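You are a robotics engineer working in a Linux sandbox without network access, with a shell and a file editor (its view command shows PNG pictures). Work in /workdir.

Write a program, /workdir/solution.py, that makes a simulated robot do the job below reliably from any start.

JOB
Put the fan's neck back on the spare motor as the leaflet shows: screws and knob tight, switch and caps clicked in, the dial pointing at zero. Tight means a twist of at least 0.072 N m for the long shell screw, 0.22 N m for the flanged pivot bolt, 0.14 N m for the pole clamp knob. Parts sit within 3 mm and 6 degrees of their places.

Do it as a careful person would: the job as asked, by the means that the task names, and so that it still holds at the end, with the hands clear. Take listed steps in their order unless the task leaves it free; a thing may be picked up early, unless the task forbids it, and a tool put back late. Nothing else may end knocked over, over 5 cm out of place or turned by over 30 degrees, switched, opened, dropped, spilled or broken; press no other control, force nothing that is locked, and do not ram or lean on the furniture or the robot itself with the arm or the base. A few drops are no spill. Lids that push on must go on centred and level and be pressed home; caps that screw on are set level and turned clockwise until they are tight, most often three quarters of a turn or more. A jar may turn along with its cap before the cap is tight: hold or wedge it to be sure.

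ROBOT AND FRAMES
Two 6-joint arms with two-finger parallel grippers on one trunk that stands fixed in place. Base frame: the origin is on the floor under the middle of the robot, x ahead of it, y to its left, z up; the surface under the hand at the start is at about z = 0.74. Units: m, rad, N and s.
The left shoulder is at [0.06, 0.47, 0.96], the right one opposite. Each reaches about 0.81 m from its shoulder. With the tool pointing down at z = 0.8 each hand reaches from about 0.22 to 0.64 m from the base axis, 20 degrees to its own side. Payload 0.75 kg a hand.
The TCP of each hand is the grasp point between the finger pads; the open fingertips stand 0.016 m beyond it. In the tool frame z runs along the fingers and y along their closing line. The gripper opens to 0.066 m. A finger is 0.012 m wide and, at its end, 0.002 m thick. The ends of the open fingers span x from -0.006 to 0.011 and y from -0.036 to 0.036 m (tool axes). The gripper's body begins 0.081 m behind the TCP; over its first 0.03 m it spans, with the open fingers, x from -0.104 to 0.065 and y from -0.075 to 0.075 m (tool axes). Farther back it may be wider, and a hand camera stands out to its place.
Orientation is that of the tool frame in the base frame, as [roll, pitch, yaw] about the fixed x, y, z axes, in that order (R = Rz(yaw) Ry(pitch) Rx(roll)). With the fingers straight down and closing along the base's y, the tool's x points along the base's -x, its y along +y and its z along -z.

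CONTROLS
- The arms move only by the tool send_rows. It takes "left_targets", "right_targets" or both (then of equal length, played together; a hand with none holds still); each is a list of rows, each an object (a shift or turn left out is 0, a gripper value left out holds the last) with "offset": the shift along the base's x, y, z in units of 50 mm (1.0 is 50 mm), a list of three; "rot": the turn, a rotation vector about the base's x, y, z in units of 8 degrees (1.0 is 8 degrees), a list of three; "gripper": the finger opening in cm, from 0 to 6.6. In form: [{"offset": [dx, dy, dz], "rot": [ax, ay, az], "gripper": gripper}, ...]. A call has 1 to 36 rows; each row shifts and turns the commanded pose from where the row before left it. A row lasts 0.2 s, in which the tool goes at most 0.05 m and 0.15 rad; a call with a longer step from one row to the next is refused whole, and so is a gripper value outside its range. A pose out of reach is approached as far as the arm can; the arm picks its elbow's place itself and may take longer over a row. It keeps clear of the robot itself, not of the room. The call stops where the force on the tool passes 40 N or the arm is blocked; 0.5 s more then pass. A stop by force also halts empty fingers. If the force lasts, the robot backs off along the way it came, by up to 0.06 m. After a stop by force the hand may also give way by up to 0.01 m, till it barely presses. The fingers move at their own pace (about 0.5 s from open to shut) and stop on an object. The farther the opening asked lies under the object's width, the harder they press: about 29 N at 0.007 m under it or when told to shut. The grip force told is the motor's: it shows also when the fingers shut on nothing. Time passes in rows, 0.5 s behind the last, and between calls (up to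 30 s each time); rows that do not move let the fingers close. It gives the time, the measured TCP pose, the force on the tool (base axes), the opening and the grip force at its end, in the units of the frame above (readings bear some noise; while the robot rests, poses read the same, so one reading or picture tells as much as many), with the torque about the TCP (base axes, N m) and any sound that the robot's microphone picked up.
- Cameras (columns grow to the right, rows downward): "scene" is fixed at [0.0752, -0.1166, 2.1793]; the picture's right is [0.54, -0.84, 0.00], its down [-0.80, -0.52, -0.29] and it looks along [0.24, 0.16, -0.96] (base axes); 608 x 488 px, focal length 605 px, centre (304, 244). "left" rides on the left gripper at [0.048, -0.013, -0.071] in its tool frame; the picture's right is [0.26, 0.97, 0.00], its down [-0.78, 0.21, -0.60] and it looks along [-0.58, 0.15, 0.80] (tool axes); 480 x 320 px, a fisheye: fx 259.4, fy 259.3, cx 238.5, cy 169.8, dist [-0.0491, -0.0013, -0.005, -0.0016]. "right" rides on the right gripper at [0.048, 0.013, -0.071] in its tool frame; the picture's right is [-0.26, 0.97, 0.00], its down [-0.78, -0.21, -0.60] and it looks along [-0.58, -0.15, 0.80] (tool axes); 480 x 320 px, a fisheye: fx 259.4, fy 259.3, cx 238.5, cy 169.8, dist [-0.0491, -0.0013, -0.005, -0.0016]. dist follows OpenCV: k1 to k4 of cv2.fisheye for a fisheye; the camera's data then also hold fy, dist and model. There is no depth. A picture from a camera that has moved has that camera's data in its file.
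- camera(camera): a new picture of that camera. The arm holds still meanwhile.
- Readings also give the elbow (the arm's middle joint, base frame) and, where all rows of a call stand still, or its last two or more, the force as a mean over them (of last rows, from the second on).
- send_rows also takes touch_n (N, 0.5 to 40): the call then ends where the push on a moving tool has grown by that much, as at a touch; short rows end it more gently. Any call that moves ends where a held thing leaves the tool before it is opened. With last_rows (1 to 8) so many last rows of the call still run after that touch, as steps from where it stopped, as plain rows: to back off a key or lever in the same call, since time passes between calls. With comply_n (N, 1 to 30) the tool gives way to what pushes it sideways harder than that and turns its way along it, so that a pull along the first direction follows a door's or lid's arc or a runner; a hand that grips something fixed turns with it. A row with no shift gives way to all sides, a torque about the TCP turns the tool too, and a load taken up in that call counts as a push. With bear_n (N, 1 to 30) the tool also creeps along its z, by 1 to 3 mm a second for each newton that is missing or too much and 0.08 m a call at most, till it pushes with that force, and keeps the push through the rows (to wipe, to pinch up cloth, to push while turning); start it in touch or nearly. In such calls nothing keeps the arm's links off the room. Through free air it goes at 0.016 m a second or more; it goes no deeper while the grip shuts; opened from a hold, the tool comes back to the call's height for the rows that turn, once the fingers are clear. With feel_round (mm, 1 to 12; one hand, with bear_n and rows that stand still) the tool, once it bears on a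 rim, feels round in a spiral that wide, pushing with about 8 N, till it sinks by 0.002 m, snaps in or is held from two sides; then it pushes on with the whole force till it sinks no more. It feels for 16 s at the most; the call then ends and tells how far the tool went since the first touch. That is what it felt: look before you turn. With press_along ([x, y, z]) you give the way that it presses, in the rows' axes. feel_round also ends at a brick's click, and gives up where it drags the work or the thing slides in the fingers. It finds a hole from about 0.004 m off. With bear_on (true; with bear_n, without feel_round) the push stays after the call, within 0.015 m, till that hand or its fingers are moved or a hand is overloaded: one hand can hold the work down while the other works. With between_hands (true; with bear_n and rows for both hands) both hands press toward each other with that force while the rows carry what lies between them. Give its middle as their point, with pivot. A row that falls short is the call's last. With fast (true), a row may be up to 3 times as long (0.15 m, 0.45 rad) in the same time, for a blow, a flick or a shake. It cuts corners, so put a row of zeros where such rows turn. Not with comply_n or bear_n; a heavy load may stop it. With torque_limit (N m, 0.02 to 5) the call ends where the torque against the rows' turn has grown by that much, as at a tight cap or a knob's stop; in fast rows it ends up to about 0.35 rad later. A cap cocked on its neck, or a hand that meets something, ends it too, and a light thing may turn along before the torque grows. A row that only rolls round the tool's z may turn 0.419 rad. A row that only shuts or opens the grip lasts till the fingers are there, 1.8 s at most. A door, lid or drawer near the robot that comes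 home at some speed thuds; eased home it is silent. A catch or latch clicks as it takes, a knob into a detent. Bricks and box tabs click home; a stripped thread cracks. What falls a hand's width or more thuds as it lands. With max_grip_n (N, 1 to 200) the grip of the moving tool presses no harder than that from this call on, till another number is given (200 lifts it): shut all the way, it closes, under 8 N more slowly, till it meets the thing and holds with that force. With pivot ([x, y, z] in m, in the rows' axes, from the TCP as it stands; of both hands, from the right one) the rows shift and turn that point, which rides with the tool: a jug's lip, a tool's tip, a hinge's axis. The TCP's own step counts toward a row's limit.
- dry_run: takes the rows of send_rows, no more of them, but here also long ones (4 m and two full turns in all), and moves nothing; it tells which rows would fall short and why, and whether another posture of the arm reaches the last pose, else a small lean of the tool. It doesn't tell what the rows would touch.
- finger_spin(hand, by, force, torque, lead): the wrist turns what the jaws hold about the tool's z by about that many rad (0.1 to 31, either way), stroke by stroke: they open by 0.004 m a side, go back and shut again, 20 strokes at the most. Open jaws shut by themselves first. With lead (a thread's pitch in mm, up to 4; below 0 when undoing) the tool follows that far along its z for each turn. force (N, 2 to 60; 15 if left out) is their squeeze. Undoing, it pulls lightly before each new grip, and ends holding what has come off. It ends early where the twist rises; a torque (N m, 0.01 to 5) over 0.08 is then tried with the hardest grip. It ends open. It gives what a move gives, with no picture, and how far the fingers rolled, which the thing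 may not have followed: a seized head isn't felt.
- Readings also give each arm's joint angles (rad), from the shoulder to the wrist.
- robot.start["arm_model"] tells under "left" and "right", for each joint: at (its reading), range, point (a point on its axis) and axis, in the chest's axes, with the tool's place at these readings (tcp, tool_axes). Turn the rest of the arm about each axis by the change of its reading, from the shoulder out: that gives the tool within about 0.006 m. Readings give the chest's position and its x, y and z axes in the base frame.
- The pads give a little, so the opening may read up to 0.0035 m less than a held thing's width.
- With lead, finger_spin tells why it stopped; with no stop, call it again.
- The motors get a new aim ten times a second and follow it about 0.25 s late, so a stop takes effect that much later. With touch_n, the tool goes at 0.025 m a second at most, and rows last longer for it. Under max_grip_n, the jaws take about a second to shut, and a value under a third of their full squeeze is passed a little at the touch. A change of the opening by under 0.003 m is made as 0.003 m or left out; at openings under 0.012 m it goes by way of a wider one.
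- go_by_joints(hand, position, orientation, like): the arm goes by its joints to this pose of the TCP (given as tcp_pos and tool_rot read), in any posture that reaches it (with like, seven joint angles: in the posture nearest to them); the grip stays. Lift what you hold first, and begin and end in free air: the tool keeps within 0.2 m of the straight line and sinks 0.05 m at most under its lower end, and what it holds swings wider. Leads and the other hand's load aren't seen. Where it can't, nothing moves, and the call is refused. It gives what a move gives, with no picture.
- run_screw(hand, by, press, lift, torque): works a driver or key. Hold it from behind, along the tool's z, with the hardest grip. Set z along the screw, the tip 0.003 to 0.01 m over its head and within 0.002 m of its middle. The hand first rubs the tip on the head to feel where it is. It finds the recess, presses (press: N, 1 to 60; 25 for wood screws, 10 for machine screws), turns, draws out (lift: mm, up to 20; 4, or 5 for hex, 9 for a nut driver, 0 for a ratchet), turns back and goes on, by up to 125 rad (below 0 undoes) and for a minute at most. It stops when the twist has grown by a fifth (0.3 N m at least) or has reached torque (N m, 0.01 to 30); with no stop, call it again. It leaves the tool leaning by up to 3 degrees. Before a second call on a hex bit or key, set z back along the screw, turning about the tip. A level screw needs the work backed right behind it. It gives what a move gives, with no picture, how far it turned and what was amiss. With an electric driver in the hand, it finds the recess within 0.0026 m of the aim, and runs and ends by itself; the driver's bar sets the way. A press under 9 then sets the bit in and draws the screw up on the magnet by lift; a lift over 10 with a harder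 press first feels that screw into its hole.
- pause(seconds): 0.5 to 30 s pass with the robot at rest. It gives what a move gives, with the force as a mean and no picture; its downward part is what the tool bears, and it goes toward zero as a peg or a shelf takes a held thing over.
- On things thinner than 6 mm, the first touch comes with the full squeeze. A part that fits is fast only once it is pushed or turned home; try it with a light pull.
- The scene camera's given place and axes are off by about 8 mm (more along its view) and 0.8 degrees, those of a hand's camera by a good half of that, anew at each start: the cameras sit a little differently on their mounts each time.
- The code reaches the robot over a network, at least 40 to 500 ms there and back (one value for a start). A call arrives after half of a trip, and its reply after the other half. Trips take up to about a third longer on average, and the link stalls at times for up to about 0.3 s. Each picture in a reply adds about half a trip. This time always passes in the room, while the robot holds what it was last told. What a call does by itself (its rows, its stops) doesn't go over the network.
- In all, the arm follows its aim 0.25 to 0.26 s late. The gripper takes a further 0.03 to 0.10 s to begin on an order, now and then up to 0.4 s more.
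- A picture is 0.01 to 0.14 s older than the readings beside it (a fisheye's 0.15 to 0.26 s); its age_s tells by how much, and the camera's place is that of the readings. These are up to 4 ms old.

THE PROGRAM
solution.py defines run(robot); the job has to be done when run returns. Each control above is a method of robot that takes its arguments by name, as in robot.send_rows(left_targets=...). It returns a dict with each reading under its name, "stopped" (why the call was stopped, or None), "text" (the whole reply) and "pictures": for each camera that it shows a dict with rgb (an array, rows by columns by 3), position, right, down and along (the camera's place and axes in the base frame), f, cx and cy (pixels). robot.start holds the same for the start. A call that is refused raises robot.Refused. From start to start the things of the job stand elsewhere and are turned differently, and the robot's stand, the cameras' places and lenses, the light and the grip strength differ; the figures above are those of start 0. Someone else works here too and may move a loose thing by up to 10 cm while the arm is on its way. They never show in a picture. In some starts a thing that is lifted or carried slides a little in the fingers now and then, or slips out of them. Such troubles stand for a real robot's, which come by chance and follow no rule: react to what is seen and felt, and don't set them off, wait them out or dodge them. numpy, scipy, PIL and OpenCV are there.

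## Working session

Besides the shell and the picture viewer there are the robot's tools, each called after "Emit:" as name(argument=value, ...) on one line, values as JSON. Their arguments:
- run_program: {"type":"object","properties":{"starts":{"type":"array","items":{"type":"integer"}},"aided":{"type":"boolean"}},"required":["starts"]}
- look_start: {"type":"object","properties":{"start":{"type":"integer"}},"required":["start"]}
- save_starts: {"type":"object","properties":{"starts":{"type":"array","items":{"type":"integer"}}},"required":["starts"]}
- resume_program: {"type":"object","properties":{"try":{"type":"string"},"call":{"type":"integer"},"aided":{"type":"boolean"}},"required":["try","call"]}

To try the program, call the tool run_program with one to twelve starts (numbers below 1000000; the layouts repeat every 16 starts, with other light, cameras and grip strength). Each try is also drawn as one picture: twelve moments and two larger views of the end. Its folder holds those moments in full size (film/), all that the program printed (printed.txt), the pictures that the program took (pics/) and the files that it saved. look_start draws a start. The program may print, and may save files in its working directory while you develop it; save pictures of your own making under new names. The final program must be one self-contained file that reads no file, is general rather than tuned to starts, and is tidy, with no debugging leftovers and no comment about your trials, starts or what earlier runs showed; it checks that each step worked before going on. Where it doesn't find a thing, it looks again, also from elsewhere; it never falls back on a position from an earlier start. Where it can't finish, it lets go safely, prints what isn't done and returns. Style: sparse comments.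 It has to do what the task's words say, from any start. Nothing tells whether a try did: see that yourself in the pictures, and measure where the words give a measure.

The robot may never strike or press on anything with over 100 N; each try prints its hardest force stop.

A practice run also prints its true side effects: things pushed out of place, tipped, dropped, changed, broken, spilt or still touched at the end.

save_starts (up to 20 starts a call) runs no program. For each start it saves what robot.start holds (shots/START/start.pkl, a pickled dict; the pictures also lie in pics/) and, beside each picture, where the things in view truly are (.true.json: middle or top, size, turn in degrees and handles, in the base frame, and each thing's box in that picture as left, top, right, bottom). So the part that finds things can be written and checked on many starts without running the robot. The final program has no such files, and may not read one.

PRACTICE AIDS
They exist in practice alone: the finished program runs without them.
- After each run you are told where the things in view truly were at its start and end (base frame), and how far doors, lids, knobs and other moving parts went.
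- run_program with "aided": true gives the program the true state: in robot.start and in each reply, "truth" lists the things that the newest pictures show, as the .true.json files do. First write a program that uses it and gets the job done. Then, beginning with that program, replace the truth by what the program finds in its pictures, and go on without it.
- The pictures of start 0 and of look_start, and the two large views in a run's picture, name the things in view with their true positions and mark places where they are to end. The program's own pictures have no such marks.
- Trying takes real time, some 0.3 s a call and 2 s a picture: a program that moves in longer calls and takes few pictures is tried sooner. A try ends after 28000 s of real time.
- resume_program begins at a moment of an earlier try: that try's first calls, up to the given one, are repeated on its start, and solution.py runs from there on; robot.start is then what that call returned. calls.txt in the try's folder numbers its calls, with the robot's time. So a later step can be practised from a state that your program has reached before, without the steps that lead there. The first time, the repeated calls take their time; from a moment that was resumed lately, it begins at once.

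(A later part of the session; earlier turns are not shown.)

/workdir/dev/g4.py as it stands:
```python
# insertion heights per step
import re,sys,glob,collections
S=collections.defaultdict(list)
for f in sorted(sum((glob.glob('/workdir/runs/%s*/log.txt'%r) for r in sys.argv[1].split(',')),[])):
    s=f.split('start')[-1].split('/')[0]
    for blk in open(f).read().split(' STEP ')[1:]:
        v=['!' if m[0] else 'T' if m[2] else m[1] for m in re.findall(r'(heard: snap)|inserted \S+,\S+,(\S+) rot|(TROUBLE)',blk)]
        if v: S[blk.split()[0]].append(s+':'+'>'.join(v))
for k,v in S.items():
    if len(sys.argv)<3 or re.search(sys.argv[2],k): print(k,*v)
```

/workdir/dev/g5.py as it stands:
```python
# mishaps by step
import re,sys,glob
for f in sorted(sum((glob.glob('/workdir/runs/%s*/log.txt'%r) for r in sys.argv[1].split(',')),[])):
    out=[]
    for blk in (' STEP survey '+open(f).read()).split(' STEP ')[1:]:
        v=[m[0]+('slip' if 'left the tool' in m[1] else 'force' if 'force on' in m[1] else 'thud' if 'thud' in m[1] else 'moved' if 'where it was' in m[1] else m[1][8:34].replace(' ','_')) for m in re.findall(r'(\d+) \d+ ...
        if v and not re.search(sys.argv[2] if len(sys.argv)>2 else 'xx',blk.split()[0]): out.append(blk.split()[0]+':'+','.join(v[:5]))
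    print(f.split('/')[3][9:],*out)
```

```bash
cd /workdir; cat src/g_hands.py src/j_job.py
```

```text
# ---------------------------------------------------------------- taking and setting down

EMPTY = 1.5 * MM


def peck(misses):
    """How far aside to aim after so many misses."""
    return turn(EZ, 137.5 * misses)[:3, 0] * 0.6 * MM * max(misses % 16 - 2, 0) ** 0.5


class Hands(Room):
    """Looks, takes parts and sets them down."""

    def parked(self, arm):
        return arm.nominal_joints(pose([0.3, arm.shoulder[1], TABLE + 0.27]) @ DOWN)

    def go(self, arm, T, opening=None):
        for other in self.arms:
            if other is not arm and other.held is None:
                self.park(other)
        q = arm.joints(T)
        if not arm.allows(q):
            raise Trouble("that lies out of reach")
        self.travel(arm, q, opening)

    def park(self, arm):
        if np.abs(arm.q - self.parked(arm))[:3].max() > 0.1:
            self.travel(arm, np.r_[self.parked(arm)[:5], np.clip(arm.q[5], -0.5, 0.5)])

    def sight_bench(self, picture):
        arm = picture.arm
        arm.place(picture)
        search = WIDE_SEARCH if len(arm.sightings) < 10 else {}
        return arm.learn(picture, self.bench.T, arm.compare(picture, self.bench.shape, self.bench.T, self.things(self.bench), **search))

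    def look(self, arm):
        picture = arm.picture()
        if arm.held is not None:
            picture.blockers.append((arm.held.shape, inv(arm.eye(None)) @ arm.grasp))
        self.sight_bench(picture)
        return picture

    def refine(self, part, pictures, mm, degrees, blurs=(2, 1)):
        fit = Fit(part.shape, part.T, part.doubt(part.T, mm, degrees, rolled=10), pictures, self.things(part), blurs)
        note("refine", part, pictures, fit)
        if fit.count > 20 and fit.score > 0.25:
            part.T = fit.T
        return fit

    def check_grasp(self, arm, picture, *guesses):
        """Measures how the held part sits in the fingers. It may have slid there, a big part farther than a small one."""
        def fitted(grasp, blurs, mm, degrees):
            return Fit(part.shape, tool @ grasp, part.doubt(grasp, mm, degrees, PAD), [picture], self.things(), blurs)

        def merit(fit):
            between_pads = part.shape.distance(apply(inv(fit.T) @ tool, pads)).min(1).max() < 1.5 * MM
            return (fit.score - 0.1) * min(fit.count, 1.2 * usual) ** 0.5 * between_pads

        part, tool, slide = arm.held, arm.true(picture.q), min(arm.width / (10 * MM), 2.5)
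        pads = np.array([HAND[:18:2, :3] + EY * side * arm.width / 2 for side in (1, -1)])
        picture.blockers.pop()
        fit = fitted(arm.grasp, (2, 1), (0.3 * slide + 0.1, 0.25, 0.3 * slide + 0.1), (1.2, 2.5, 1.5))
        usual = max(fit.count, 40)
        far = [shift(z=z * slide) @ about(PAD, EY * a * DEG) @ arm.grasp for z, a in ((-2.4, 0), (2.4, 0), (4.8, 0), (0, -18), (0, 18))]
        for grasps, odds in (((arm.grasp, *guesses), 1.2), (far, 1.4)):
            slid = max((fitted(grasp, (3, 2, 1), (slide - 0.3, 0.3, slide - 0.3), (1.7 * slide, 10, 2.5)) for grasp in grasps), key=merit)
            if merit(slid) > odds * merit(fit) + 0.5:
                fit = slid
        note("grasp", part, [picture], fit, tool @ arm.grasp)
        if fit.count > 15 and fit.score > 0.2:
            arm.grasp = inv(tool) @ fit.T
        elif arm.width < EMPTY:
            raise Trouble(f"the {part.name} isn't in the fingers")
        picture.blockers.append((part.shape, inv(arm.eye(None)) @ arm.grasp))

    def seat_of(self, key):
        seat = SEATS[key]
        return self.parts.get(seat.base, self.bench).T @ seat.T

    def check_seat(self, arm, key):
        """Measures afresh what the hand holds and the shell that bears a part's seat."""
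        picture = self.look(arm)
        if arm.held is not None:
            self.check_grasp(arm, picture)
        if SEATS[key].base:
            self.refine(self.parts[SEATS[key].base], [picture], (0.4, 0.7, 0.2), 0.3)
        return picture

    def hover(self, arm, T, opening, least=25 * MM):
        """The lowest pose over T from which the hand can travel."""
        load = None if arm.held is None else apply(arm.grasp, arm.held.points)
        poses = np.array([lifted(T, h) for h in least + np.arange(0, 60, 5) * MM])
        q = arm.joints(poses)
        ok = arm.allows(q)
        if not ok.any():
            raise Trouble("that lies out of reach")
        return poses[ok][self.clearance(arm, q[ok], opening, self.things(), load, 18 * MM).argmax()]

    def stance(self, point, tip=TIP, hover=30 * MM, arms=None, roll=0.0):
        """The arm and the pose with which a tip of the tool reaches a point most upright."""
        aslant = pose(R=rot(np.cross(unit(tip + EZ * self.busy.links[2]), EZ))) @ pose(-tip)
        for lean in np.arange(0, 30, 0.5):
            for arm in sorted(arms or self.arms, key=lambda arm: norm(point - arm.shoulder)):
                T = pose(point) @ turn(EZ, heading(point - arm.shoulder)) @ turn(EY, -lean) @ DOWN @ spun(2, roll) @ aslant
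                if arm.stretch(arm.joints(lifted(T, hover))) < REACH - 3 * MM:
                    return arm, T
        raise Trouble("that lies out of reach")

    def roomiest(self, arm, T, least, most, things, enough=2 * MM):
        """The widest opening for which the fingers have room."""
        openings = np.minimum(np.linspace(most, least, 7), WIDEST)
        return openings[self.clearance(arm, np.tile(arm.joints(T), (7, 1)), openings, things, enough=enough).round(4).argmax()]

    def come_down(self, arm, T, above, point=PAD, opening=None, within=0.45 * MM):
        """Stops a height over T, from where a dip takes a point of the tool to its place."""
        q = arm.joints(T)
        before = arm.true(q + np.eye(6)[1] * above / arm.jacobian(q, point)[2, 1])
        if arm.height(before) > 12 * MM:
            arm.glide(lifted(before, 8 * MM), 12 * MM, opening=opening)
        if opening is not None or norm(apply(before - arm.tool, point)) > 2.5 * MM:
            arm.glide(before, 3 * MM, opening=opening)
        arm.settle(T, point, within)
        note("settled", arm, T, point)

    def take(self, part, take):
        arm, before, width = take.arm, part.T, part.widths[take.grip]
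        above = self.hover(arm, take.tool, take.opening, 30 * MM)
        self.go(arm, above, self.roomiest(arm, above, take.opening, WIDEST, self.things(), 15 * MM))
        if self.refine(part, [self.look(arm)], (1.5, 1.5, 0.5), (0.7, 0.7, 3)).score < 0.19:
            raise Trouble(f"the {part.name} isn't where it was")
        T = part.T @ inv(before) @ take.tool
        if part.fold > 4 or not arm.allows(arm.joints(T)):
            T = pose(apply(T, PAD) - apply(take.tool, PAD)) @ take.tool
        opening = self.roomiest(arm, T, take.opening - 2 * MM, take.opening + 9 * MM, self.things(part))
        self.come_down(arm, T, 5 * MM, opening=opening, within=0.7 * MM)
        arm.dip(T)
        arm.grip(0)
        note("gripped", arm, T, PAD)
        if arm.width < 0.5 * width - 4 * MM or arm.width > take.opening:
            raise Trouble(f"the {part.name} isn't in the fingers")
        lying = inv(arm.tool) @ part.T
        grip = max(part.turns @ part.grips[take.grip], key=lambda grip: np.trace(lying @ grip))
        arm.held, arm.grasp = part, pose((apply(lying @ grip, PAD) - PAD) * [1, 0, 1]) @ inv(grip)
        if self.distance(apply(part.T, part.points), [(self.bench.shape, self.bench.T)]).min() < -3 * MM:
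            arm.draw_out(18 * MM, 3 * MM)
        arm.glide(self.hover(arm, T, width, 30 * MM), 10 * MM, rest=1)
        self.check_grasp(arm, self.look(arm), lying)

    def placing(self, arm, poses, lead, costs=0, leans=(2, 4, 6)):
        """The handiest of some poses for the held part, or None. At need it leans about its point `lead`, as if turned in the fingers."""
        for lean, rise in ((0, 1), (0, 4), *((lean, 4) for lean in leans)):
            tools = np.concatenate([poses @ inv(arm.grasp) @ about(apply(arm.grasp, lead), EY * way * lean * DEG) for way in (1, -1)])
            cost = self.effort(arm, lifted(tools, rise * MM), arm.width + 4 * MM, self.things(), 35).reshape(2, -1) + costs
            if np.isfinite(cost).any():
                return tools[(cost.ravel() + 0.05 * np.abs(arm.joints(tools)[:, 5] - arm.q[5])).argmin()] @ arm.grasp
        return None

    def sink(self, arm, depth, point=PAD, pace=4 * MM):
        """Lowers the tool straight by a depth, or till it bears."""
        T = lifted(arm.tool, -depth)
        for _ in range(20):
            left = arm.height(T)
            if left < 4 * MM or arm.bears():
                break
            arm.glide(lifted(T, max(left - pace, 2 * MM)), 2 * MM, free=False)
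            note("sink", arm, T, PAD)
        return arm.dip(T, point, 2)

    def press(self, arm, force, point):
        """Bears straight down through a point of the tool till a click or a force, then eases off."""
        aim = arm.aim
        with contextlib.suppress(Trouble):
            for _ in range(8):
                missing = force - arm.force[2]
                if missing < 1.5 or arm.clicked:
                    break
                arm.play([arm.aim - arm.jacobian(arm.q, point)[2] * min(0.8 * missing, 10) / STIFFNESS])
                note("press", arm, arm.tool, PAD)
            arm.play([aim])

    def withdraw(self, arm):
        """Opens the jaws a little, lifts them clear and opens them as far as there is room."""
        T = arm.tool
        arm.grip(self.roomiest(arm, T, arm.width + 6 * MM, arm.width + 14 * MM, self.things()))
        if arm.held is not None:
            arm.held.T, arm.held = T @ arm.grasp, None
        above = self.hover(arm, T, WIDEST, 25 * MM)
        arm.glide(above, 8 * MM)
        arm.grip(self.roomiest(arm, above, arm.width, WIDEST, self.things(), 10 * MM))

    def set_down(self, arm, stops):
        """Sets the held part down at the best of the stops, and makes sure of how it lies."""
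        part, (poses, _, remaining) = arm.held, stops
        costs = np.repeat(np.minimum(remaining, 30), part.fold)
        goal = self.placing(arm, np.concatenate(poses), part.shape.middle, costs, (4, 8, 15, 25, 40, 60))
        T = self.stance(poses[0, 0, :3, 3], arms=[arm])[1] if goal is None else goal @ inv(arm.grasp)
        jaws = HAND[:, :3] + HAND[:, 3:4] * EY * arm.width
        T = lifted(T, TABLE - min(apply(T @ arm.grasp, part.points)[:, 2].min(), apply(T, jaws)[:, 2].min()))
        self.go(arm, self.hover(arm, T, arm.width))
        self.come_down(arm, T, 5 * MM, within=3 * MM)
        arm.dip(lifted(T, -1 * MM), ticks=2)
        self.withdraw(arm)
        part.T = part.settled(part.T, TABLE)
        if self.refine(part, [self.look(arm)], (2, 2, 0.1), (0.1, 0.1, 5)).score < 0.25:
            raise Trouble(f"the {part.name} doesn't lie as it was set down")


# ---------------------------------------------------------------- the job

PUSH = 32
TIGHTENED_AFTER = dict(screw2=("screw1", "screw2"), bolt=("bolt",))


class Job(Driving):
    def insert(self, arm, key, goal):
        """Sets the held part into its seat, feeling round for it where it doesn't go in; tells whether it did."""
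        part, seat = arm.held, SEATS[key]
        spin = max(part.turns, key=lambda spin: np.trace(inv(goal) @ self.seat_of(key) @ spin))
        self.go(arm, self.hover(arm, goal @ inv(arm.grasp), arm.width, seat.entry - seat.drop + 18 * MM))
        arm.clicked = False
        for _ in range(12):
            self.check_seat(arm, key)
            goal = self.placing(arm, pose(peck(part.misses) + EZ * seat.drop) @ self.seat_of(key) @ spin[None], seat.lead)
            if goal is None:
                break
            T, lead = lifted(goal, -seat.drop) @ inv(arm.grasp), apply(arm.grasp, seat.lead)
            self.come_down(arm, lifted(T, seat.entry), 4 * MM, lead)
            note("picture", arm)
            arm.dip(lifted(T, seat.entry - 2.5 * MM), lead, 2)
            self.sink(arm, arm.height(T, lead) - (seat.drop or -1.5 * MM), lead)
            note("inserted", arm, T, lead)
            if arm.clicked or arm.height(T, lead) < seat.inside:
                if seat.push:
                    self.press(arm, PUSH, lead)
                    note("inserted", arm, T, lead)
                self.withdraw(arm)
                part.T, part.wound = self.seat_of(key) @ spin, 0
                return True
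            part.misses += 1
            arm.glide(lifted(T, seat.entry + 8 * MM))
        arm.glide(self.hover(arm, arm.tool, arm.width, 10 * MM))
        return False

    def press_home(self, key):
        """Presses on a part's top with the fingertips; tells whether it clicked."""
        height, opening = SEATS[key].push
        arm, T = self.stance(apply(self.seat_of(key), EZ * height))
        self.go(arm, self.hover(arm, T, opening), opening)
        self.come_down(arm, T, 8 * MM, TIP, within=1 * MM)
        arm.clicked = False
        self.sink(arm, 10 * MM, TIP)
        self.press(arm, PUSH, TIP)
        note("inserted", arm, T, TIP)
        self.withdraw(arm)
        return arm.clicked

    def seated(self, arm, key):
        """Looks whether a part sits in its place, in doubt from other sides too; if not, its pose is what the pictures show."""
        part, seat, pictures = self.parts[key], SEATS[key], [self.look(arm)]
        T = lifted(part.T, seat.drop * bool(seat.thread))
        for again in (True, False):
            home, astray = (Fit(part.shape, T, part.doubt(T, *doubt), pictures, self.things(part), (3, 2, 1))
                            for doubt in (((0.6, 0.6, 0.6 + 2 * bool(seat.thread)), 1), (3, 6)))
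            note("refine", part, pictures, home)
            note("refine", part, pictures, astray)
            near = norm(apply(astray.T - T, part.shape.middle)) < 2.5 * MM and angle(astray.T[:3, 2], T[:3, 2]) < 5
            good = home.score > max(0.15, 0.75 * astray.score) or near and astray.score > 0.2
            if good or not again:
                part.T = home.T if good else astray.T
                return good
            top = np.r_[apply(T, part.shape.middle)[:2], apply(T, part.points)[:, 2].max() + 15 * MM]
            pictures += self.tour(top[None], np.ones(1), 2, 0.12)

    def confirm(self, arm, key):
        self.parts[key].fitted = self.seated(arm, key) and (not SEATS[key].push or self.press_home(key))
        return self.parts[key].fitted

    def seats(self, key):
        return lifted(self.seat_of(key), SEATS[key].drop) @ self.parts[key].turns

    def advance(self, key):
        """Moves a part one leg toward its seat; tells whether it is in there now."""
        part, seat = self.parts[key], SEATS[key]
        if part.fitted:
            return True
        if part.T is None:
            self.regain(part)
        take, stops = self.route(part, self.seats(key))
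        note("route", part, take, stops)
        if not np.isfinite(take.cost):
            return self.make_room(key)
        self.take(part, take)
        goal = None if stops else self.placing(take.arm, self.seats(key), seat.lead)
        if goal is None or not self.insert(take.arm, key, goal):
            self.set_down(take.arm, stops or self.stops(part, self.seats(key), self.things()))
            return False
        part.fitted = take.arm.clicked
        return part.fitted or self.confirm(take.arm, key)

    def move_aside(self, key, obstacles=()):
        part = self.parts[key]
        take = self.snatch(part, self.things(part))
        note("route", part, take, True)
        if not np.isfinite(take.cost):
            return self.make_room(key)
        things = [*self.things(), *obstacles]
        self.take(part, take)
        poses, there, _ = self.stops(part, part.T[None], things, (0.3, 0.38, -0.25))
        self.set_down(take.arm, (poses, there, 3 * (poses[:, 0, 2, 2] != part.stays[0][2, 2])))
        return True

    def make_room(self, key):
        """Moves the loose part aside that lies nearest to one which can't be taken."""
        part = self.parts[key]
        gaps = {k: self.distance(apply(part.T, part.points), [(p.shape, p.T)]).min() for k, p in self.parts.items()
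                if p is not part and p.T is not None and not p.fitted and k not in SCREW_HOLES}
        for other in sorted(gaps, key=gaps.get):
            if gaps[other] < FAR and np.isfinite(self.snatch(self.parts[other], self.things(self.parts[other])).cost):
                self.persist(other, self.move_aside)
                return False
        raise Trouble(f"there is no way to take the {part.name}")

    def clear_cradle(self):
        """Moves the parts aside that the shells would come to stand over."""
        lower = self.seat_of("lower")
        shells = [(self.parts["lower"].shape, lower), (self.parts["upper"].shape, lower @ SEATS["upper"].T)]
        fixed = self.things(*self.parts.values())
        for key, part in self.parts.items():
            if part.T is None or part.fitted or key in ("lower", *SCREW_HOLES):
                continue
            if self.distance(apply(part.T, part.points), shells, 0.13).min() < 0.12:
                later = self.snatch(part, fixed + shells[:1 + (SEATS[key].base != "lower")], 4)
                if later.cost > self.snatch(part, fixed, 4).cost + 2:
                    self.persist(key, functools.partial(self.move_aside, obstacles=shells))

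    def recover(self, key):
        """Frees the hands after a mishap, and finds the part again."""
        part, arm = self.parts[key], self.busy
        holders = [arm for arm in self.arms if arm.held is self.driver]
        if holders:
            if holders[0].width < EMPTY:
                raise Trouble("the screwdriver has dropped")
            if holders == [arm]:
                arm.rise(12 * MM)
            return
        if arm.held is not None:
            arm.grip(0)
            if arm.width > EMPTY:
                arm.glide(self.hover(arm, arm.tool, arm.width, 10 * MM))
                self.check_grasp(arm, self.look(arm))
                return self.set_down(arm, self.stops(part, self.seats(key), self.things()))
        self.withdraw(arm)
        if part.T is not None and not part.fitted and norm(apply(part.T - self.seat_of(key), part.shape.middle)[:2]) < 8 * MM:
            part.T = max(self.seat_of(key) @ part.turns, key=lambda T: np.trace(inv(T) @ part.T))
            self.confirm(arm, key)
        if not part.fitted:
            self.regain(part)

    def persist(self, key, step):
        """Repeats a step till it tells that it is done, recovering from mishaps between."""
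        mishaps, troubled = [], False
        note("key", key)
        for _ in range(12):
            try:
                if troubled:
                    self.recover(key)
                troubled = False
                if step(key):
                    return
            except (Trouble, self.robot.Refused) as trouble:
                note("TROUBLE", trouble)
                mishaps.append(trouble)
                troubled = True
                if len(mishaps) > 4:
                    break
        raise Trouble(mishaps[-1] if mishaps else f"the {self.parts[key].name} doesn't go into its place")

    def mount(self, key):
        return self.advance(key) and (not SEATS[key].thread or self.twirl(key))

    def fit_part(self, key):
        if key == "lower":
            self.clear_cradle()
        self.persist(key, self.mount)
        for fastener in TIGHTENED_AFTER.get(key, ()):
            note("snapshot", "drive_" + fastener)
            self.persist(fastener, self.drive)
        self.persist(key, lambda _: self.stow_driver())

    def clear_hands(self):
        """Puts away whatever the hands hold, and takes them clear of the work."""
        with contextlib.suppress(Trouble, self.robot.Refused):
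            self.stow_driver()
        for arm in sorted(self.arms, key=lambda arm: arm is not self.busy):
            self.busy = arm
            with contextlib.suppress(Trouble, self.robot.Refused):
                if arm.held is not None:
                    self.set_down(arm, self.stops(arm.held, arm.held.T[None], self.things()))
            with contextlib.suppress(Trouble, self.robot.Refused):
                self.park(arm)


def run(robot):
    job, steps = Job(robot), list(SEATS)
    try:
        job.survey()
        while steps:
            job.fit_part(steps[0])
            steps.pop(0)
        print("The neck is on the motor.")
    except (Trouble, robot.Refused) as trouble:
        print(f"Stopped: {trouble}. Not done: {', '.join(job.parts[key].name for key in steps)}.")
    job.clear_hands()
```

```bash
cd /workdir; cat src/i_driver.py src/e_parts.py
```

```text
# ---------------------------------------------------------------- the screwdriver

COLLAR, HANDLE, SUNK = 109 * MM, 153 * MM, 64 * MM
# The bit's thin end doesn't show in pictures; it lies that far from where it seems, in the left hand's axes.
BIT = np.array([1.7, -0.4, 0]) * MM
# How far the hand rolls to either side, bare and with the screwdriver; its own friction shows as a twist of up to IDLE_TWIST.
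SWING, BIT_SWING, IDLE_TWIST = 2.65, 1.7, 0.1


class Driving(Search):
    """The right hand fetches the screwdriver by its collar; the left one, which reaches the neck, takes it from behind."""

    meeting = collar_grip = None

    def first_free(self, arm, tools, moves, things, load=None, enough=15 * MM):
        """The first of some tool poses that leaves the hand room, also after each of some moves, or else the roomiest."""
        spare = np.full(len(tools), enough)
        for poses in (tools, *(move(tools) for move in moves)):
            q = arm.joints(poses)
            ok = arm.allows(q) & (arm.stretch(q) < REACH - 12 * MM) & (np.abs(q[:, 5]) < 2.8) & (q[:, 4] > 0.5) & (spare > 0)
            spare[~ok] = -1
            if ok.any():
                spare[ok] = np.minimum(spare[ok], self.clearance(arm, q[ok], 50 * MM, things, load, enough))
        if spare.max() < 0:
            raise Trouble("there is no room to handle the screwdriver")
        return tools[spare.argmax()]

    def clasp(self, arm, T, back, point):
        """Takes the screwdriver at T, coming along the fingers."""
        driver, height = self.driver, apply(inv(self.driver.T) @ T, point)[2]
        self.go(arm, T @ pose(-back * EZ), WIDEST)
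        if self.refine(driver, [self.look(arm)], (2, 2, 1), (1.5, 1.5, 5), (3, 2, 1)).score < 0.25:
            raise Trouble("the screwdriver isn't where it was")
        T = pose(apply(driver.T, height * EZ) - apply(T, point)) @ T
        arm.glide(T, 12 * MM, opening=46 * MM)
        arm.trim(T, point)
        arm.grip(0)
        note("gripped", arm, T, point)
        if arm.width < 15 * MM:
            raise Trouble("the screwdriver isn't in the fingers")
        grasp = inv(arm.tool) @ driver.T
        arm.held, arm.grasp = driver, pose(-apply(grasp, height * EZ) * EY) @ grasp

    def unclasp(self, arm, back):
        arm.grip(46 * MM)
        self.driver.T, arm.held = arm.tool @ arm.grasp, None
        poses = np.array([arm.tool @ pose(-share * back * EZ) for share in (1, 0.85, 0.7, 0.55)])
        arm.glide(poses[arm.allows(arm.joints(poses)).argmax()], 12 * MM)

    def hold_out(self, arm, T):
        self.go(arm, T)
        self.check_grasp(arm, self.look(arm))
        self.driver.T, self.busy = arm.tool @ arm.grasp, self.arms[arm is self.arms[0]]

    def draw_driver(self):
        """Lifts the screwdriver out of its block with the right hand."""
        arm = self.busy = self.arms[1]
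        collar = pose(apply(self.driver.T, COLLAR * EZ))
        tools = np.array([collar @ turn(EZ, yaw) @ turn(EY, -tilt) @ turn(EX, 180) @ pose(-PAD)
                          for tilt in (70, 64, 58) for yaw in (98, 90, 82, 10, 0)])
        T = self.first_free(arm, tools, (lambda T: lifted(T, 90 * MM), lambda T: T @ shift(z=-55)), self.things(self.driver), enough=8 * MM)
        self.clasp(arm, T, 55 * MM, PAD)
        T, self.collar_grip = arm.tool, inv(arm.grasp)
        arm.draw_out(SUNK - 10 * MM, 6 * MM)
        arm.glide(lifted(T, 90 * MM), free=False)
        self.check_grasp(arm, self.look(arm))

    def pass_left(self):
        left, right = self.arms
        held = pose(R=right.tool[:3, :3]) @ pose(-right.grasp[:3, 3])
        tools = np.array([pose([x, y, TABLE + z]) @ turn(EZ, yaw - heading(held[:3, 2])) @ held for z in (0.07, 0.09)
                          for x, y in ((0.28, 0.03), (0.24, 0.02), (0.3, 0.08), (0.22, -0.01)) for yaw in (125, 115, 135)])
        load = apply(right.grasp, self.driver.points)
        self.hold_out(right, self.first_free(right, tools, (lambda T: T @ shift(z=-55),), self.things(), load))
        self.meeting = self.driver.T
        tools = self.driver.T @ self.driver.turns @ pose(HANDLE * EZ) @ DOWN
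        self.clasp(left, self.first_free(left, tools, (lambda T: T @ shift(z=-85),), self.things(self.driver)), 85 * MM, TIP)
        self.unclasp(right, 55 * MM)
        self.check_grasp(left, self.look(left))

    def pass_right(self):
        left, right = self.arms
        tools = np.array([shift(-d / 3, d) @ self.meeting @ inv(left.grasp) for d in (0, 25, 50, 75, 100)])
        load = apply(left.grasp, self.driver.points)
        self.hold_out(left, self.first_free(left, tools, (lambda T: T @ shift(z=-70),), self.things(), load))
        self.clasp(right, self.driver.T @ self.collar_grip, 55 * MM, PAD)
        self.unclasp(left, 85 * MM)
        self.check_grasp(right, self.look(right))

    def sheathe_driver(self):
        """Lowers the screwdriver into its block with the right hand."""
        arm, home = self.arms[1], self.bench.T @ DRIVER_HOLE
        self.go(arm, lifted(home @ inv(arm.grasp), 88 * MM))
        for misses in range(12):
            self.check_grasp(arm, self.look(arm))
            T, tip = pose(1.5 * peck(misses)) @ home @ inv(arm.grasp), arm.grasp[:3, 3]
            arm.glide(lifted(T, SUNK + 3 * MM), 3 * MM)
            arm.trim(lifted(T, SUNK + 3 * MM), tip)
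            note("gripped", arm, T, tip)
            self.sink(arm, arm.height(T, tip) - 2 * MM, tip, 7 * MM)
            note("inserted", arm, T, tip)
            if arm.height(T, tip) < SUNK - 20 * MM:
                self.unclasp(arm, 55 * MM)
                self.driver.T = home
                return
            arm.glide(lifted(T, SUNK + 12 * MM))
        raise Trouble("the screwdriver doesn't go into its block")

    def wield_driver(self):
        left, right = self.arms
        if left.held is None:
            if right.held is None:
                self.draw_driver()
            self.pass_left()
        return left

    def stow_driver(self):
        left, right = self.arms
        if left.held is not None:
            self.pass_right()
        if right.held is not None:
            self.sheathe_driver()
            if self.refine(self.driver, [self.look(right)], (2, 2, 1), (1.5, 1.5, 5), (3, 2, 1)).score < 0.25:
                raise Trouble("the screwdriver doesn't stand in its block")
        return True

    def wind(self, arm, point, end, torque, astray=lambda: False):
        """Rolls the hand on in small steps; tells whether it bore a torque with some to spare before the roll's end."""
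        twists, goal = [0], 1.4 * torque + IDLE_TWIST
        while arm.q[5] < end - 0.25 * (twists[-1] < 0.7 * goal) and min(twists[-2:]) < goal and not astray():
            arm.roll(np.clip(0.3 * (goal + IDLE_TWIST / 2 - twists[-1]) / goal, 0.03, 0.3) if twists[-1] < goal else 0.01, point)
            twists.append(arm.twist())
        note("stroke", arm, point, np.array(twists) * 100, [arm.torque[2] * 100])
        return min(twists[-2:]) >= goal and not astray()

    def aim_bit(self, arm, key, aside):
        """Looks at the bit and the screw; returns the bit's place on the tool and the pose in which it meets the head."""
        part, picture = self.parts[key], self.check_seat(arm, key)
        part.T, tip = self.seat_of(key), arm.grasp[:3, 3] + BIT
        if not SEATS[key].base:
            self.refine(part, [picture], (1, 1, 0.3), 0.1)
        return tip, self.bit_stance(arm, key, tip, aside)

    def bit_stance(self, arm, key, tip, aside=0):
        return self.stance(apply(self.parts[key].T, EZ * SEATS[key].thread.head) + aside, tip, 14 * MM, [arm], -BIT_SWING)[1]

    def press_and_turn(self, arm, key, aside):
        """One stroke of the screwdriver; tells whether the bit sat in the recess and whether the screw is tight."""
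        def astray():
            off = apply(arm.tool, tip) - apply(T, tip)
            return norm(off[:2]) > 4 * MM or off[2] < -4.5 * MM or off[2] > -0.4 * MM and arm.q[5] > begun + 1.3

        self.go(arm, lifted(self.bit_stance(arm, key, arm.grasp[:3, 3] + BIT), 12 * MM))
        for _ in range(2):
            tip, T = self.aim_bit(arm, key, aside)
            self.come_down(arm, T, 3.5 * MM, tip, within=0.5 * MM)
            arm.nudge(np.zeros(6), relax=True)
        arm.dip(lifted(T, -5.5 * MM), tip, 2)
        note("stroke", arm, tip, tip * 1e3)
        begun = arm.q[5]
        tight = self.wind(arm, tip, BIT_SWING + 0.3, SEATS[key].thread.torque, astray)
        engaged = not astray()
        note("shot", arm, self.parts[key])
        self.draw_bit(arm, tip)
        return engaged, tight

    def drive(self, key):
        """Tightens a screw with the screwdriver, which is taken afresh once it has turned askew in the fingers."""
        misses, self.parts[key].T = 0, self.seat_of(key)
        for _ in range(14):
            arm = self.wield_driver()
            if angle(arm.grasp[:3, 2], -EZ) > 7:
                self.pass_right()
                self.pass_left()
            engaged, tight = self.press_and_turn(arm, key, 1.3 * peck(misses))
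            misses += not engaged
            if tight:
                self.check_seat(arm, key)
                return True
        raise Trouble(f"the {self.parts[key].name} doesn't get tight")

    def draw_bit(self, arm, tip):
        """Under a twist the bit wedges in the recess and lifts the work, so it is unwound and wiggled on its way out."""
        arm.roll(-0.05 - max(arm.twist(), 0) / ROLL_STIFFNESS, tip)
        arm.nudge(np.zeros(6), relax=True)
        arm.rise(3 * MM, tip)
        note("shot", arm, self.driver)
        for by in (0.05, -0.05):
            arm.roll(by, tip)
        arm.rise(10 * MM, tip)

    def twirl(self, key):
        """Runs a fastener in with the fingers, stroke by stroke: a screw till it is about snug, a knob till it is tight."""
        part, thread, stroke = self.parts[key], SEATS[key].thread, SWING / np.pi
        if thread.head and part.wound > thread.turns - stroke / 2:
            return True
        note("snapshot", "turn_" + key)
        arm, T = self.stance(apply(self.seat_of(key), EZ * thread.level), hover=22 * MM, roll=-SWING)
        opening, empty = thread.width + 8.5 * MM, 0
        self.go(arm, lifted(T, 22 * MM), opening)
        self.check_seat(arm, key)
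        part.T = self.seat_of(key)
        T = pose(apply(part.T, EZ * thread.level) - apply(T, TIP)) @ T
        self.come_down(arm, lifted(T, thread.lead(part.wound)), 1 * MM, TIP, opening, 1.5 * MM)
        for _ in range(16):
            arm.settle(lifted(T, thread.lead(part.wound) - empty * MM), TIP, 1.1 * MM, 0.6 * MM + 0.2 * thread.lead(part.wound))
            arm.nudge(np.zeros(6), relax=True)
            arm.grip(0)
            note("stroke", arm, TIP)
            if arm.width < EMPTY:
                empty, done = empty + 1, False
                if empty > 3:
                    part.T, part.fitted = None, False
                    raise Trouble(f"the {part.name} isn't in its hole")
            else:
                part.wound += stroke
                if thread.head or part.wound < thread.turns - 0.3:
                    arm.roll(2 * SWING)
                    done = thread.head and part.wound > thread.turns - stroke / 2
                else:
                    done = self.wind(arm, TIP, SWING + 0.1, 1.15 * thread.torque)
            if done:
                arm.nudge(np.zeros(6), relax=True)
                self.withdraw(arm)
                return True
            arm.grip(opening)
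            arm.roll(-SWING - arm.q[5])
        raise Trouble(f"the {part.name} doesn't get tight")


# ---------------------------------------------------------------- the parts

ROUND = 24
# Redness and brightness beside the table's wood.
BLACK, WHITE, GREY, STEEL, RED, BROWN, ORANGE = (0, -1.8), (0, 0.9), (0, 0.4), (0, 0), (0.85, -0.9), (0.35, -0.9), (0.35, -0.3)


def hand_points():
    """Points of the shut right hand: place, the way it goes as the jaws open, and the room that it needs."""
    rows = []
    for side, z in itertools.product((1, -1), (15.6, 12, 8, 3, -3, -10, -19, -30, -41)):
        s = (15.6 - z) / 56.6
        for x, y in itertools.product(np.linspace(-3.4 - 5.6 * s, 8.6 + 11.4 * s, 3), (5 * s, 2 + 21 * s)):
            rows.append((x, side * y, z, side, 0.6 + 4 * s))
    rows += [(x, side * y, z, side, 6) for side in (1, -1) for x in (-12, 9, 30) for y, z in ((4, -55), (25, -55), (28, -70))]
    rows += [(x, side * 34, -88, side, 16) for side in (1, -1) for x in (-15, 15)]
    rows += [(x, y, -92, 0, 18) for x in (-22, 0, 22) for y in np.linspace(-46, 46, 5)]
    rows += [(x, y, -98, 0, 18) for x in (-10, 10) for y in (-61, 61)]
    rows += [(x, y, z, 0, room) for y in (-12, 12) for x, z, room in (
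        (-93, -100, 24), (-72, -110, 24), (-45, -118, 22), (-12, -125, 29), (12, -125, 29))]
    rows += [(54, 15, -79, 0, 16), (40, 10, -93, 0, 15)]
    rows += [(0, 0, z, 0, 39) for z in (-150, -175)]
    return np.array(rows) * [MM, MM, MM, 0.5, MM]


HAND = hand_points()


def pinch(z, width, x=0.0, across=(0,), dislike=0.0, askew=0):
    """Places where the pads can close on a part: frame (closing along its y), width, a cost, and how far askew will do to fetch it."""
    return [(shift(x, 0, z) @ (turn(EZ, a) if np.isscalar(a) else a), width * MM, dislike, askew) for a in across]


class Thing:
    """A shape, and T, where it is believed to be."""

    def __init__(self, shape, T=None):
        self.shape, self.T, self.sure = shape, T, False


class Part(Thing):
    """A loose part, the ways it can rest and those it may be set down in. It looks the same after 1 / fold of a turn about its z."""

    def __init__(self, name, shape, fold, colour, pinches, rests=(0,), stays=None):
        super().__init__(shape)
        self.name, self.fold, self.colour, self.fitted, self.wound, self.misses = name, fold, colour, False, 0.0, 0
        self.turns = spun(2, np.arange(fold) * 2 * np.pi / fold)
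        points = np.vstack([shape.edges(eye)[:, :3] for eye in (EX, EY)])
        self.points = points[np.unique((points / (0.13 * shape.radius)).round(), axis=0, return_index=True)[1]]
        leans = [[turn(EY, r) if np.isscalar(r) else r for r in ways] for ways in (rests, stays or rests[:1])]
        self.rests, self.stays = ([lifted(R, -(points @ R[2, :3]).min()) for R in ways] for ways in leans)
        grips = [(F @ turn(EZ, flip) @ turn(EY, tilt) @ DOWN @ pose(-PAD), *rest)
                 for F, *rest in pinches for flip in ((0, 180) if fold % 2 or F[2, 1] or F[0, 3] else (0,)) for tilt in np.arange(-180, 180, 7.5)]
        grips = [g for g in grips if shape.distance(apply(g[0], HAND[:, :3] + HAND[:, 3:4] * EY * (g[1] + 2 * MM))).min() > 0]
        self.grips, self.widths, self.dislikes, self.askews = map(np.array, zip(*grips))

    def resting(self, T):
        """The rest that is nearest to a pose."""
        return max(self.rests, key=lambda rest: ((T @ self.turns)[:, 2, :3] @ rest[2, :3]).max())

    def settled(self, T, floor):
        """The pose in which it comes to rest when let go at T."""
        rest = self.resting(T)
        T = max(T @ self.turns, key=lambda T: T[2, :3] @ rest[2, :3])
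        R = T @ inv(rest)
        rest = turn(EZ, heading([R[0, 0] + R[1, 1], R[1, 0] - R[0, 1]])) @ rest
        return pose([*(apply(T, self.shape.middle) - apply(rest, self.shape.middle))[:2], floor]) @ rest

    def doubt(self, T, mm, degrees, point=None, rolled=0):
        """Covariance in the part's frame, from deviations about its middle or a point, in the axes that T is given in."""
        A = adjoint(inv(T) @ pose(apply(T, self.shape.middle) if point is None else point))
        A[5] *= self.fold != ROUND
        return A @ spread(mm, degrees) @ A.T + spread(0, (0, 0, rolled * (4 < self.fold < ROUND)))


def make_parts():
    around, flat = np.arange(0, 180, 30), turn(EX, 90)
    screws = [Part(f"{side} shell screw", screw_shape(), ROUND, STEEL, pinch(42.5, 8.2) + pinch(24, 4.8, dislike=1, askew=40), (87,))
              for side in ("left", "right")]
    return dict(
        ring=Part("tilt ring", ring_shape(), ROUND, BLACK, pinch(5, 37.4) + pinch(7, 37.4, dislike=0.3)),
        lower=Part("lower shell", lower_shape(), 1, WHITE, pinch(28, 38.6, -59), (0, 180)),
        switch=Part("switch", switch_shape(), 4, BROWN, pinch(18, 27.5) + pinch(14, 27.5, dislike=0.5, askew=20), (0, 90), (0, 90)),
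        terminal=Part("terminal block", terminal_shape(), 2, ORANGE,
                      pinch(16, 13.4, askew=40) + pinch(16, 31.4, across=(90,)), (0, flat, 90)),
        capacitor=Part("capacitor", capacitor_shape(), 2, BLACK, pinch(21, 13.6, askew=40) + pinch(21, 31.7, across=(90,)), (0, flat)),
        sleeve=Part("pole sleeve", sleeve_shape(), ROUND, BLACK, pinch(0, 31.8, askew=40) + pinch(0, 52, 11, (flat,), 1, 10)
                    + pinch(-17, 31.8, dislike=1, askew=20) + pinch(17, 31.8, dislike=1, askew=20)
                    + pinch(-22, 7, 13.5, (90,), 3, 60) + pinch(22, 7, 13.5, (90,), 3, 60), (90, 0)),
        upper=Part("upper shell", upper_shape(), 1, WHITE, pinch(25, 14.4, -79.5, (90,))),
        screw1=screws[0],
        screw2=screws[1],
        washer=Part("washer", washer_shape(), ROUND, RED, pinch(3.6, 27.4) + pinch(5, 27.4, dislike=0.3) + pinch(6, 27.4, dislike=1)),
        bolt=Part("pivot bolt", bolt_shape(), ROUND, STEEL, pinch(25, 20.8) + pinch(14, 4.6, dislike=1, askew=50)
                  + pinch(26.5, 8, -7, (turn(EY, 19) @ flat,), dislike=2, askew=20), (71, 180), (71, 90)),
        bush=Part("cord bush", bush_shape(), ROUND, BLACK, pinch(13, 15.8), (0, 90, 180), (0, 90)),
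        cap=Part("pivot cap", cap_shape(), ROUND, GREY, pinch(8, 34.6)),
        knob=Part("clamp knob", knob_shape(), 8, BLACK, pinch(22, 29.6, across=(0, 15, 30), askew=20)
                  + pinch(18.5, 29.6, across=(0, 22), dislike=1), (51, 90, 0, 180, 148), (51, 86)),
        dial=Part("dial", dial_shape(), 1, BLACK, pinch(18, 6.4) + pinch(8, 34, across=around, dislike=0.3)),
    )


class Seat:
    """Where a part goes on its base part. Its point `lead` meets the rim `entry` millimetres higher, and is surely in below `inside`.

    It is let go `drop` above its place. `push` is the height of its top and the opening of the fingers that press on it.
    """

    def __init__(self, base, T, entry, inside, lead=(0, 0, 0), drop=0.0, push=(), thread=None):
        self.base, self.T, self.push, self.thread = base, T, [v * MM for v in push], thread
        self.entry, self.inside, self.lead, self.drop = entry * MM, inside * MM, np.array(lead) * MM, drop * MM


class Thread:
    """The twist that a fastener needs, its pitch and turns, the height of its recess if any, and where the fingertips hold it."""

    def __init__(self, torque, pitch, turns, head, level, width, follow):
        self.torque, self.turns, self.follow = torque, turns, follow
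        self.pitch, self.head, self.level, self.width = np.array([pitch, head, level, width]) * MM

    def lead(self, wound):
        """How far over their last level the fingertips go after some turns; they follow its advance by a share."""
        return max(self.turns - wound, 0) * self.pitch * self.follow


# In the leaflet's order.
SEATS = dict(
    ring=Seat(None, shift(0, 0, 57.7), 21.5, 17),
    lower=Seat(None, shift(-71.7, 0, 46), 13, 10, (71.7, 0, 20.5)),
    switch=Seat("lower", shift(0, 0, 9.7), 5, 4.2, push=(27.7, 14)),
    terminal=Seat("lower", shift(26.5, 0, 9.7) @ turn(EZ, 90), 5, 2.5),
    capacitor=Seat("lower", shift(-26.5, 0, 9.7) @ turn(EZ, 90), 5, 2.5),
    sleeve=Seat("lower", shift(-77, 0, 29.6) @ turn(EY, 90), 16, 13, drop=5),
    upper=Seat("lower", shift(0, 0, 30), 13, 10),
    screw1=Seat("upper", shift(0, 34.8, -10.8), 40.3, 20, drop=5, thread=Thread(0.072, 0.8, 6.1, 43.9, 41.8, 8.2, 0.5)),
    screw2=Seat("upper", shift(0, -34.8, -10.8), 40.3, 20, drop=5, thread=Thread(0.072, 0.8, 6.1, 43.9, 41.8, 8.2, 0.5)),
    washer=Seat(None, shift(0, 0, 75.9), 3.5, 2.3),
    bolt=Seat(None, shift(0, 0, 56.3), 23, 15, drop=6, thread=Thread(0.22, 0.9, 6.6, 29.3, 27.0, 9.2, 1)),
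    bush=Seat("upper", shift(31, 0, 30.1), 6.3, 4.2, push=(17.8, 8)),
    cap=Seat(None, shift(0, 0, 75.2), 10, 7, push=(14, 12)),
    knob=Seat("upper", shift(-79.5, 0, 20), 11, 8, drop=5, thread=Thread(0.14, 1.1, 5, 0, 17.5, 31, 0.5)),
    dial=Seat("upper", shift(0, 0, 30.5) @ turn(EZ, 90), 6.5, 6.5, push=(22.9, 0)),
)
```

```bash
cd /workdir; export OMP_NUM_THREADS=1 OPENBLAS_NUM_THREADS=1; cd dev; python g4.py 035 2>&1 | cut -c1-330 | head -60
```

```text
ring 100:-0.6 101:-0.3 102:9.0 103:-0.1 104:21.9>-0.4 107:7.0 108:5.4 109:-2.0 111:1.0 97:6.0 98:1.7 99:0.1
lower 100:-0.4 101:-0.8 102:-1.1 103:-0.6 104:-0.0 107:-1.0 108:1.5 109:T>0.0 111:-0.2 97:T>-0.4 98:T>-1.6 99:0.7
switch 100:2.1>!>0.3 101:4.9>1.3>!>0.4 102:1.0>!>-0.1 103:2.2>!>-0.0 104:2.2>!>0.4 107:6.2>3.7>3.6>!>1.1 108:1.0>!>-0.2 109:1.5>!>1.3 111:1.2>!>-0.7 97:1.8>!>-0.0 98:1.0>!>0.5 99:1.4>!>0.5
terminal 100:-0.6 101:-0.4 102:0.5 103:0.5 104:0.4 107:0.1 108:0.0 109:0.5 111:-0.0 97:-1.2 98:-0.3 99:-0.5
capacitor 100:0.1 101:-0.3 102:0.3 103:0.8 104:0.6 107:0.7 108:-0.6 109:5.9>1.6 111:0.5 97:1.3 98:6.3>5.0>8.7>6.5>-0.4 99:0.2
sleeve 100:T>7.9 101:8.0 102:4.4 103:5.6 104:4.3 107:5.2 108:T>T>T>T>T 109:14.1>5.4>3.1 111:5.6 97:4.4 98:4.0 99:15.1>5.2
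upper 100:0.0 101:-0.3 102:10.5>1.2 103:-0.9 104:-0.0 107:-1.2 108:0.1 109:-0.8 111:-0.2 97:-0.8 98:0.1 99:-0.8
screw1 100:3.5 101:14.2 102:4.1 103:5.2 104:4.6 107:4.4 108:4.9 109:4.6 111:4.6 97:6.9 98:5.0 99:3.9
screw2 100:27.9>26.5>5.0 101:5.3 102:5.2 103:4.9 104:15.1 107:40.2>39.5>39.7>39.9>39.5>39.8>4.7 108:5.0 109:5.2 111:5.1 97:4.6 98:5.3 99:13.5
turn_screw2 100:T>T>T>T>T 108:T 109:T>T>T>T>T
washer 100:-0.2 101:-0.3 102:0.3 103:-1.1 104:0.4 107:-0.0 108:-0.1 109:-1.0 111:0.7 97:-0.4 98:-0.3 99:-0.6
bolt 100:5.7 101:5.9 102:T>5.5 103:5.9 104:6.2 107:T>5.9 108:22.5>6.2 109:6.0 111:5.6 97:23.7>12.5 98:T>T>6.3 99:5.4
turn_bolt 100:T 100:T 101:T 101:T 102:T 103:T 103:T 107:T 107:T 108:T 108:T 109:T>T>T 111:T 97:T 97:T 98:T 98:T 98:T
drive_bolt 100:2.1 101:1.2 102:1.7 103:1.7 104:1.0 107:2.5 108:1.3 111:2.5 97:2.2 99:1.0
bush 100:5.8>5.9>5.1>5.7>5.8>5.8>5.4>5.4>5.7>0.2>!>-0.6 101:T>5.6>5.3>5.3>5.6>3.6>!>-1.1 102:0.4>!>-0.3 103:5.3>0.3>!>-1.4 104:5.8>4.9>0.3>!>-1.1 107:0.2>!>-0.7 108:1.8>!>0.2 111:3.9>!>-0.9 97:6.0>6.6>4.3>5.9>6.8>5.6>6.0>0.8>!>0.8 98:3.3>2.6>5.4>5.6>4.7>3.9>-1.6>!>-1.8 99:0.6>!>-1.0
cap 100:5.0>!>0.9 101:1.8>!>0.7 102:2.9>!>1.5 103:2.9>!>0.6 104:3.3>!>1.8 107:3.0>!>0.1 108:2.0>!>1.3 111:1.5>!>1.0 97:2.6>!>1.0 98:2.4>!>1.3 99:2.2>!>0.6
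knob 100:5.3 101:5.0 102:T>T>5.5 103:T>T>T>T>T 104:5.5 107:T>5.4 108:T>T>5.1 111:5.2 97:5.5 98:4.9 99:9.8>10.4>6.6
dial 100:0.6>!>-0.7 101:0.8>-1.2>-0.4>2.0>-0.4>-0.4>0.1>-1.3>-0.6>0.7>-1.4>-0.3>9.0>0.9>-2.1>-0.1 102:1.1>-0.6>-0.5>9.1>8.8>9.3>-0.0>-2.4>-1.2>9.4>0.7>-0.3>-0.6>0.6>-1.2>-1.0>0.7>-1.6>-0.5 103:0.8>!>-0.3 104:0.7>!>-1.0 107:0.6>!>-0.5 108:-0.0>-3.7>-0.7>-0.2>-1.6>-1.2>8.7>1.4>-1.0>-0.6>9.2>0.7>-1.8>-0.6>1.0>-1.9>-0.2>0.4>-1.4 111
drive_screw2 101:2.6 102:1.6 103:2.1 104:49.3>2.5 107:2.5 108:2.3 111:1.7 97:0.3 98:1.4 99:2.4
```

```bash
cd /workdir; export OMP_NUM_THREADS=1 OPENBLAS_NUM_THREADS=1; cd dev; python g5.py 035 2>&1 | cut -c1-220 | head -70
```

```text
100 sleeve:291moved screw2:554thud turn_screw2:582the_right_shell_screw_isn',601there_is_no_way_to_take_th,620there_is_no_way_to_take_th,638there_is_no_way_to_take_th,663there_is_no_way_to_take_th turn_bolt:758slip turn_
101 turn_bolt:990slip turn_bolt:1032slip bush:1170moved
102 bolt:795slip turn_bolt:870slip knob:1116moved,1163the_clamp_knob_doesn't_lie
103 turn_bolt:821slip turn_bolt:846slip knob:1095there_is_no_way_to_take_th,1110there_is_no_way_to_take_th,1126there_is_no_way_to_take_th,1140there_is_no_way_to_take_th,1155there_is_no_way_to_take_th
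104
107 bolt:877the_pivot_bolt_doesn't_lie turn_bolt:953slip turn_bolt:990slip knob:1212the_clamp_knob_doesn't_lie
108 sleeve:315the_pole_sleeve_isn't_in_t,330there_is_no_way_to_take_th,350force,366there_is_no_way_to_take_th,412force turn_screw2:669slip turn_bolt:1101force turn_bolt:1127slip knob:1410the_clamp_knob_doesn't_lie,1434mo
109 lower:132slip turn_screw2:624the_right_shell_screw_isn',704there_is_no_way_to_take_th,722there_is_no_way_to_take_th,744there_is_no_way_to_take_th,764there_is_no_way_to_take_th turn_bolt:923the_pivot_bolt_isn't_in_it,
111 turn_bolt:838slip
97 lower:153slip turn_bolt:926slip turn_bolt:966slip
98 lower:123slip bolt:780the_pivot_bolt_isn't_in_th,813the_pivot_bolt_isn't_in_th turn_bolt:930slip turn_bolt:944slip turn_bolt:1004slip,1005olt_the_left_arm_was_stopp
99
```

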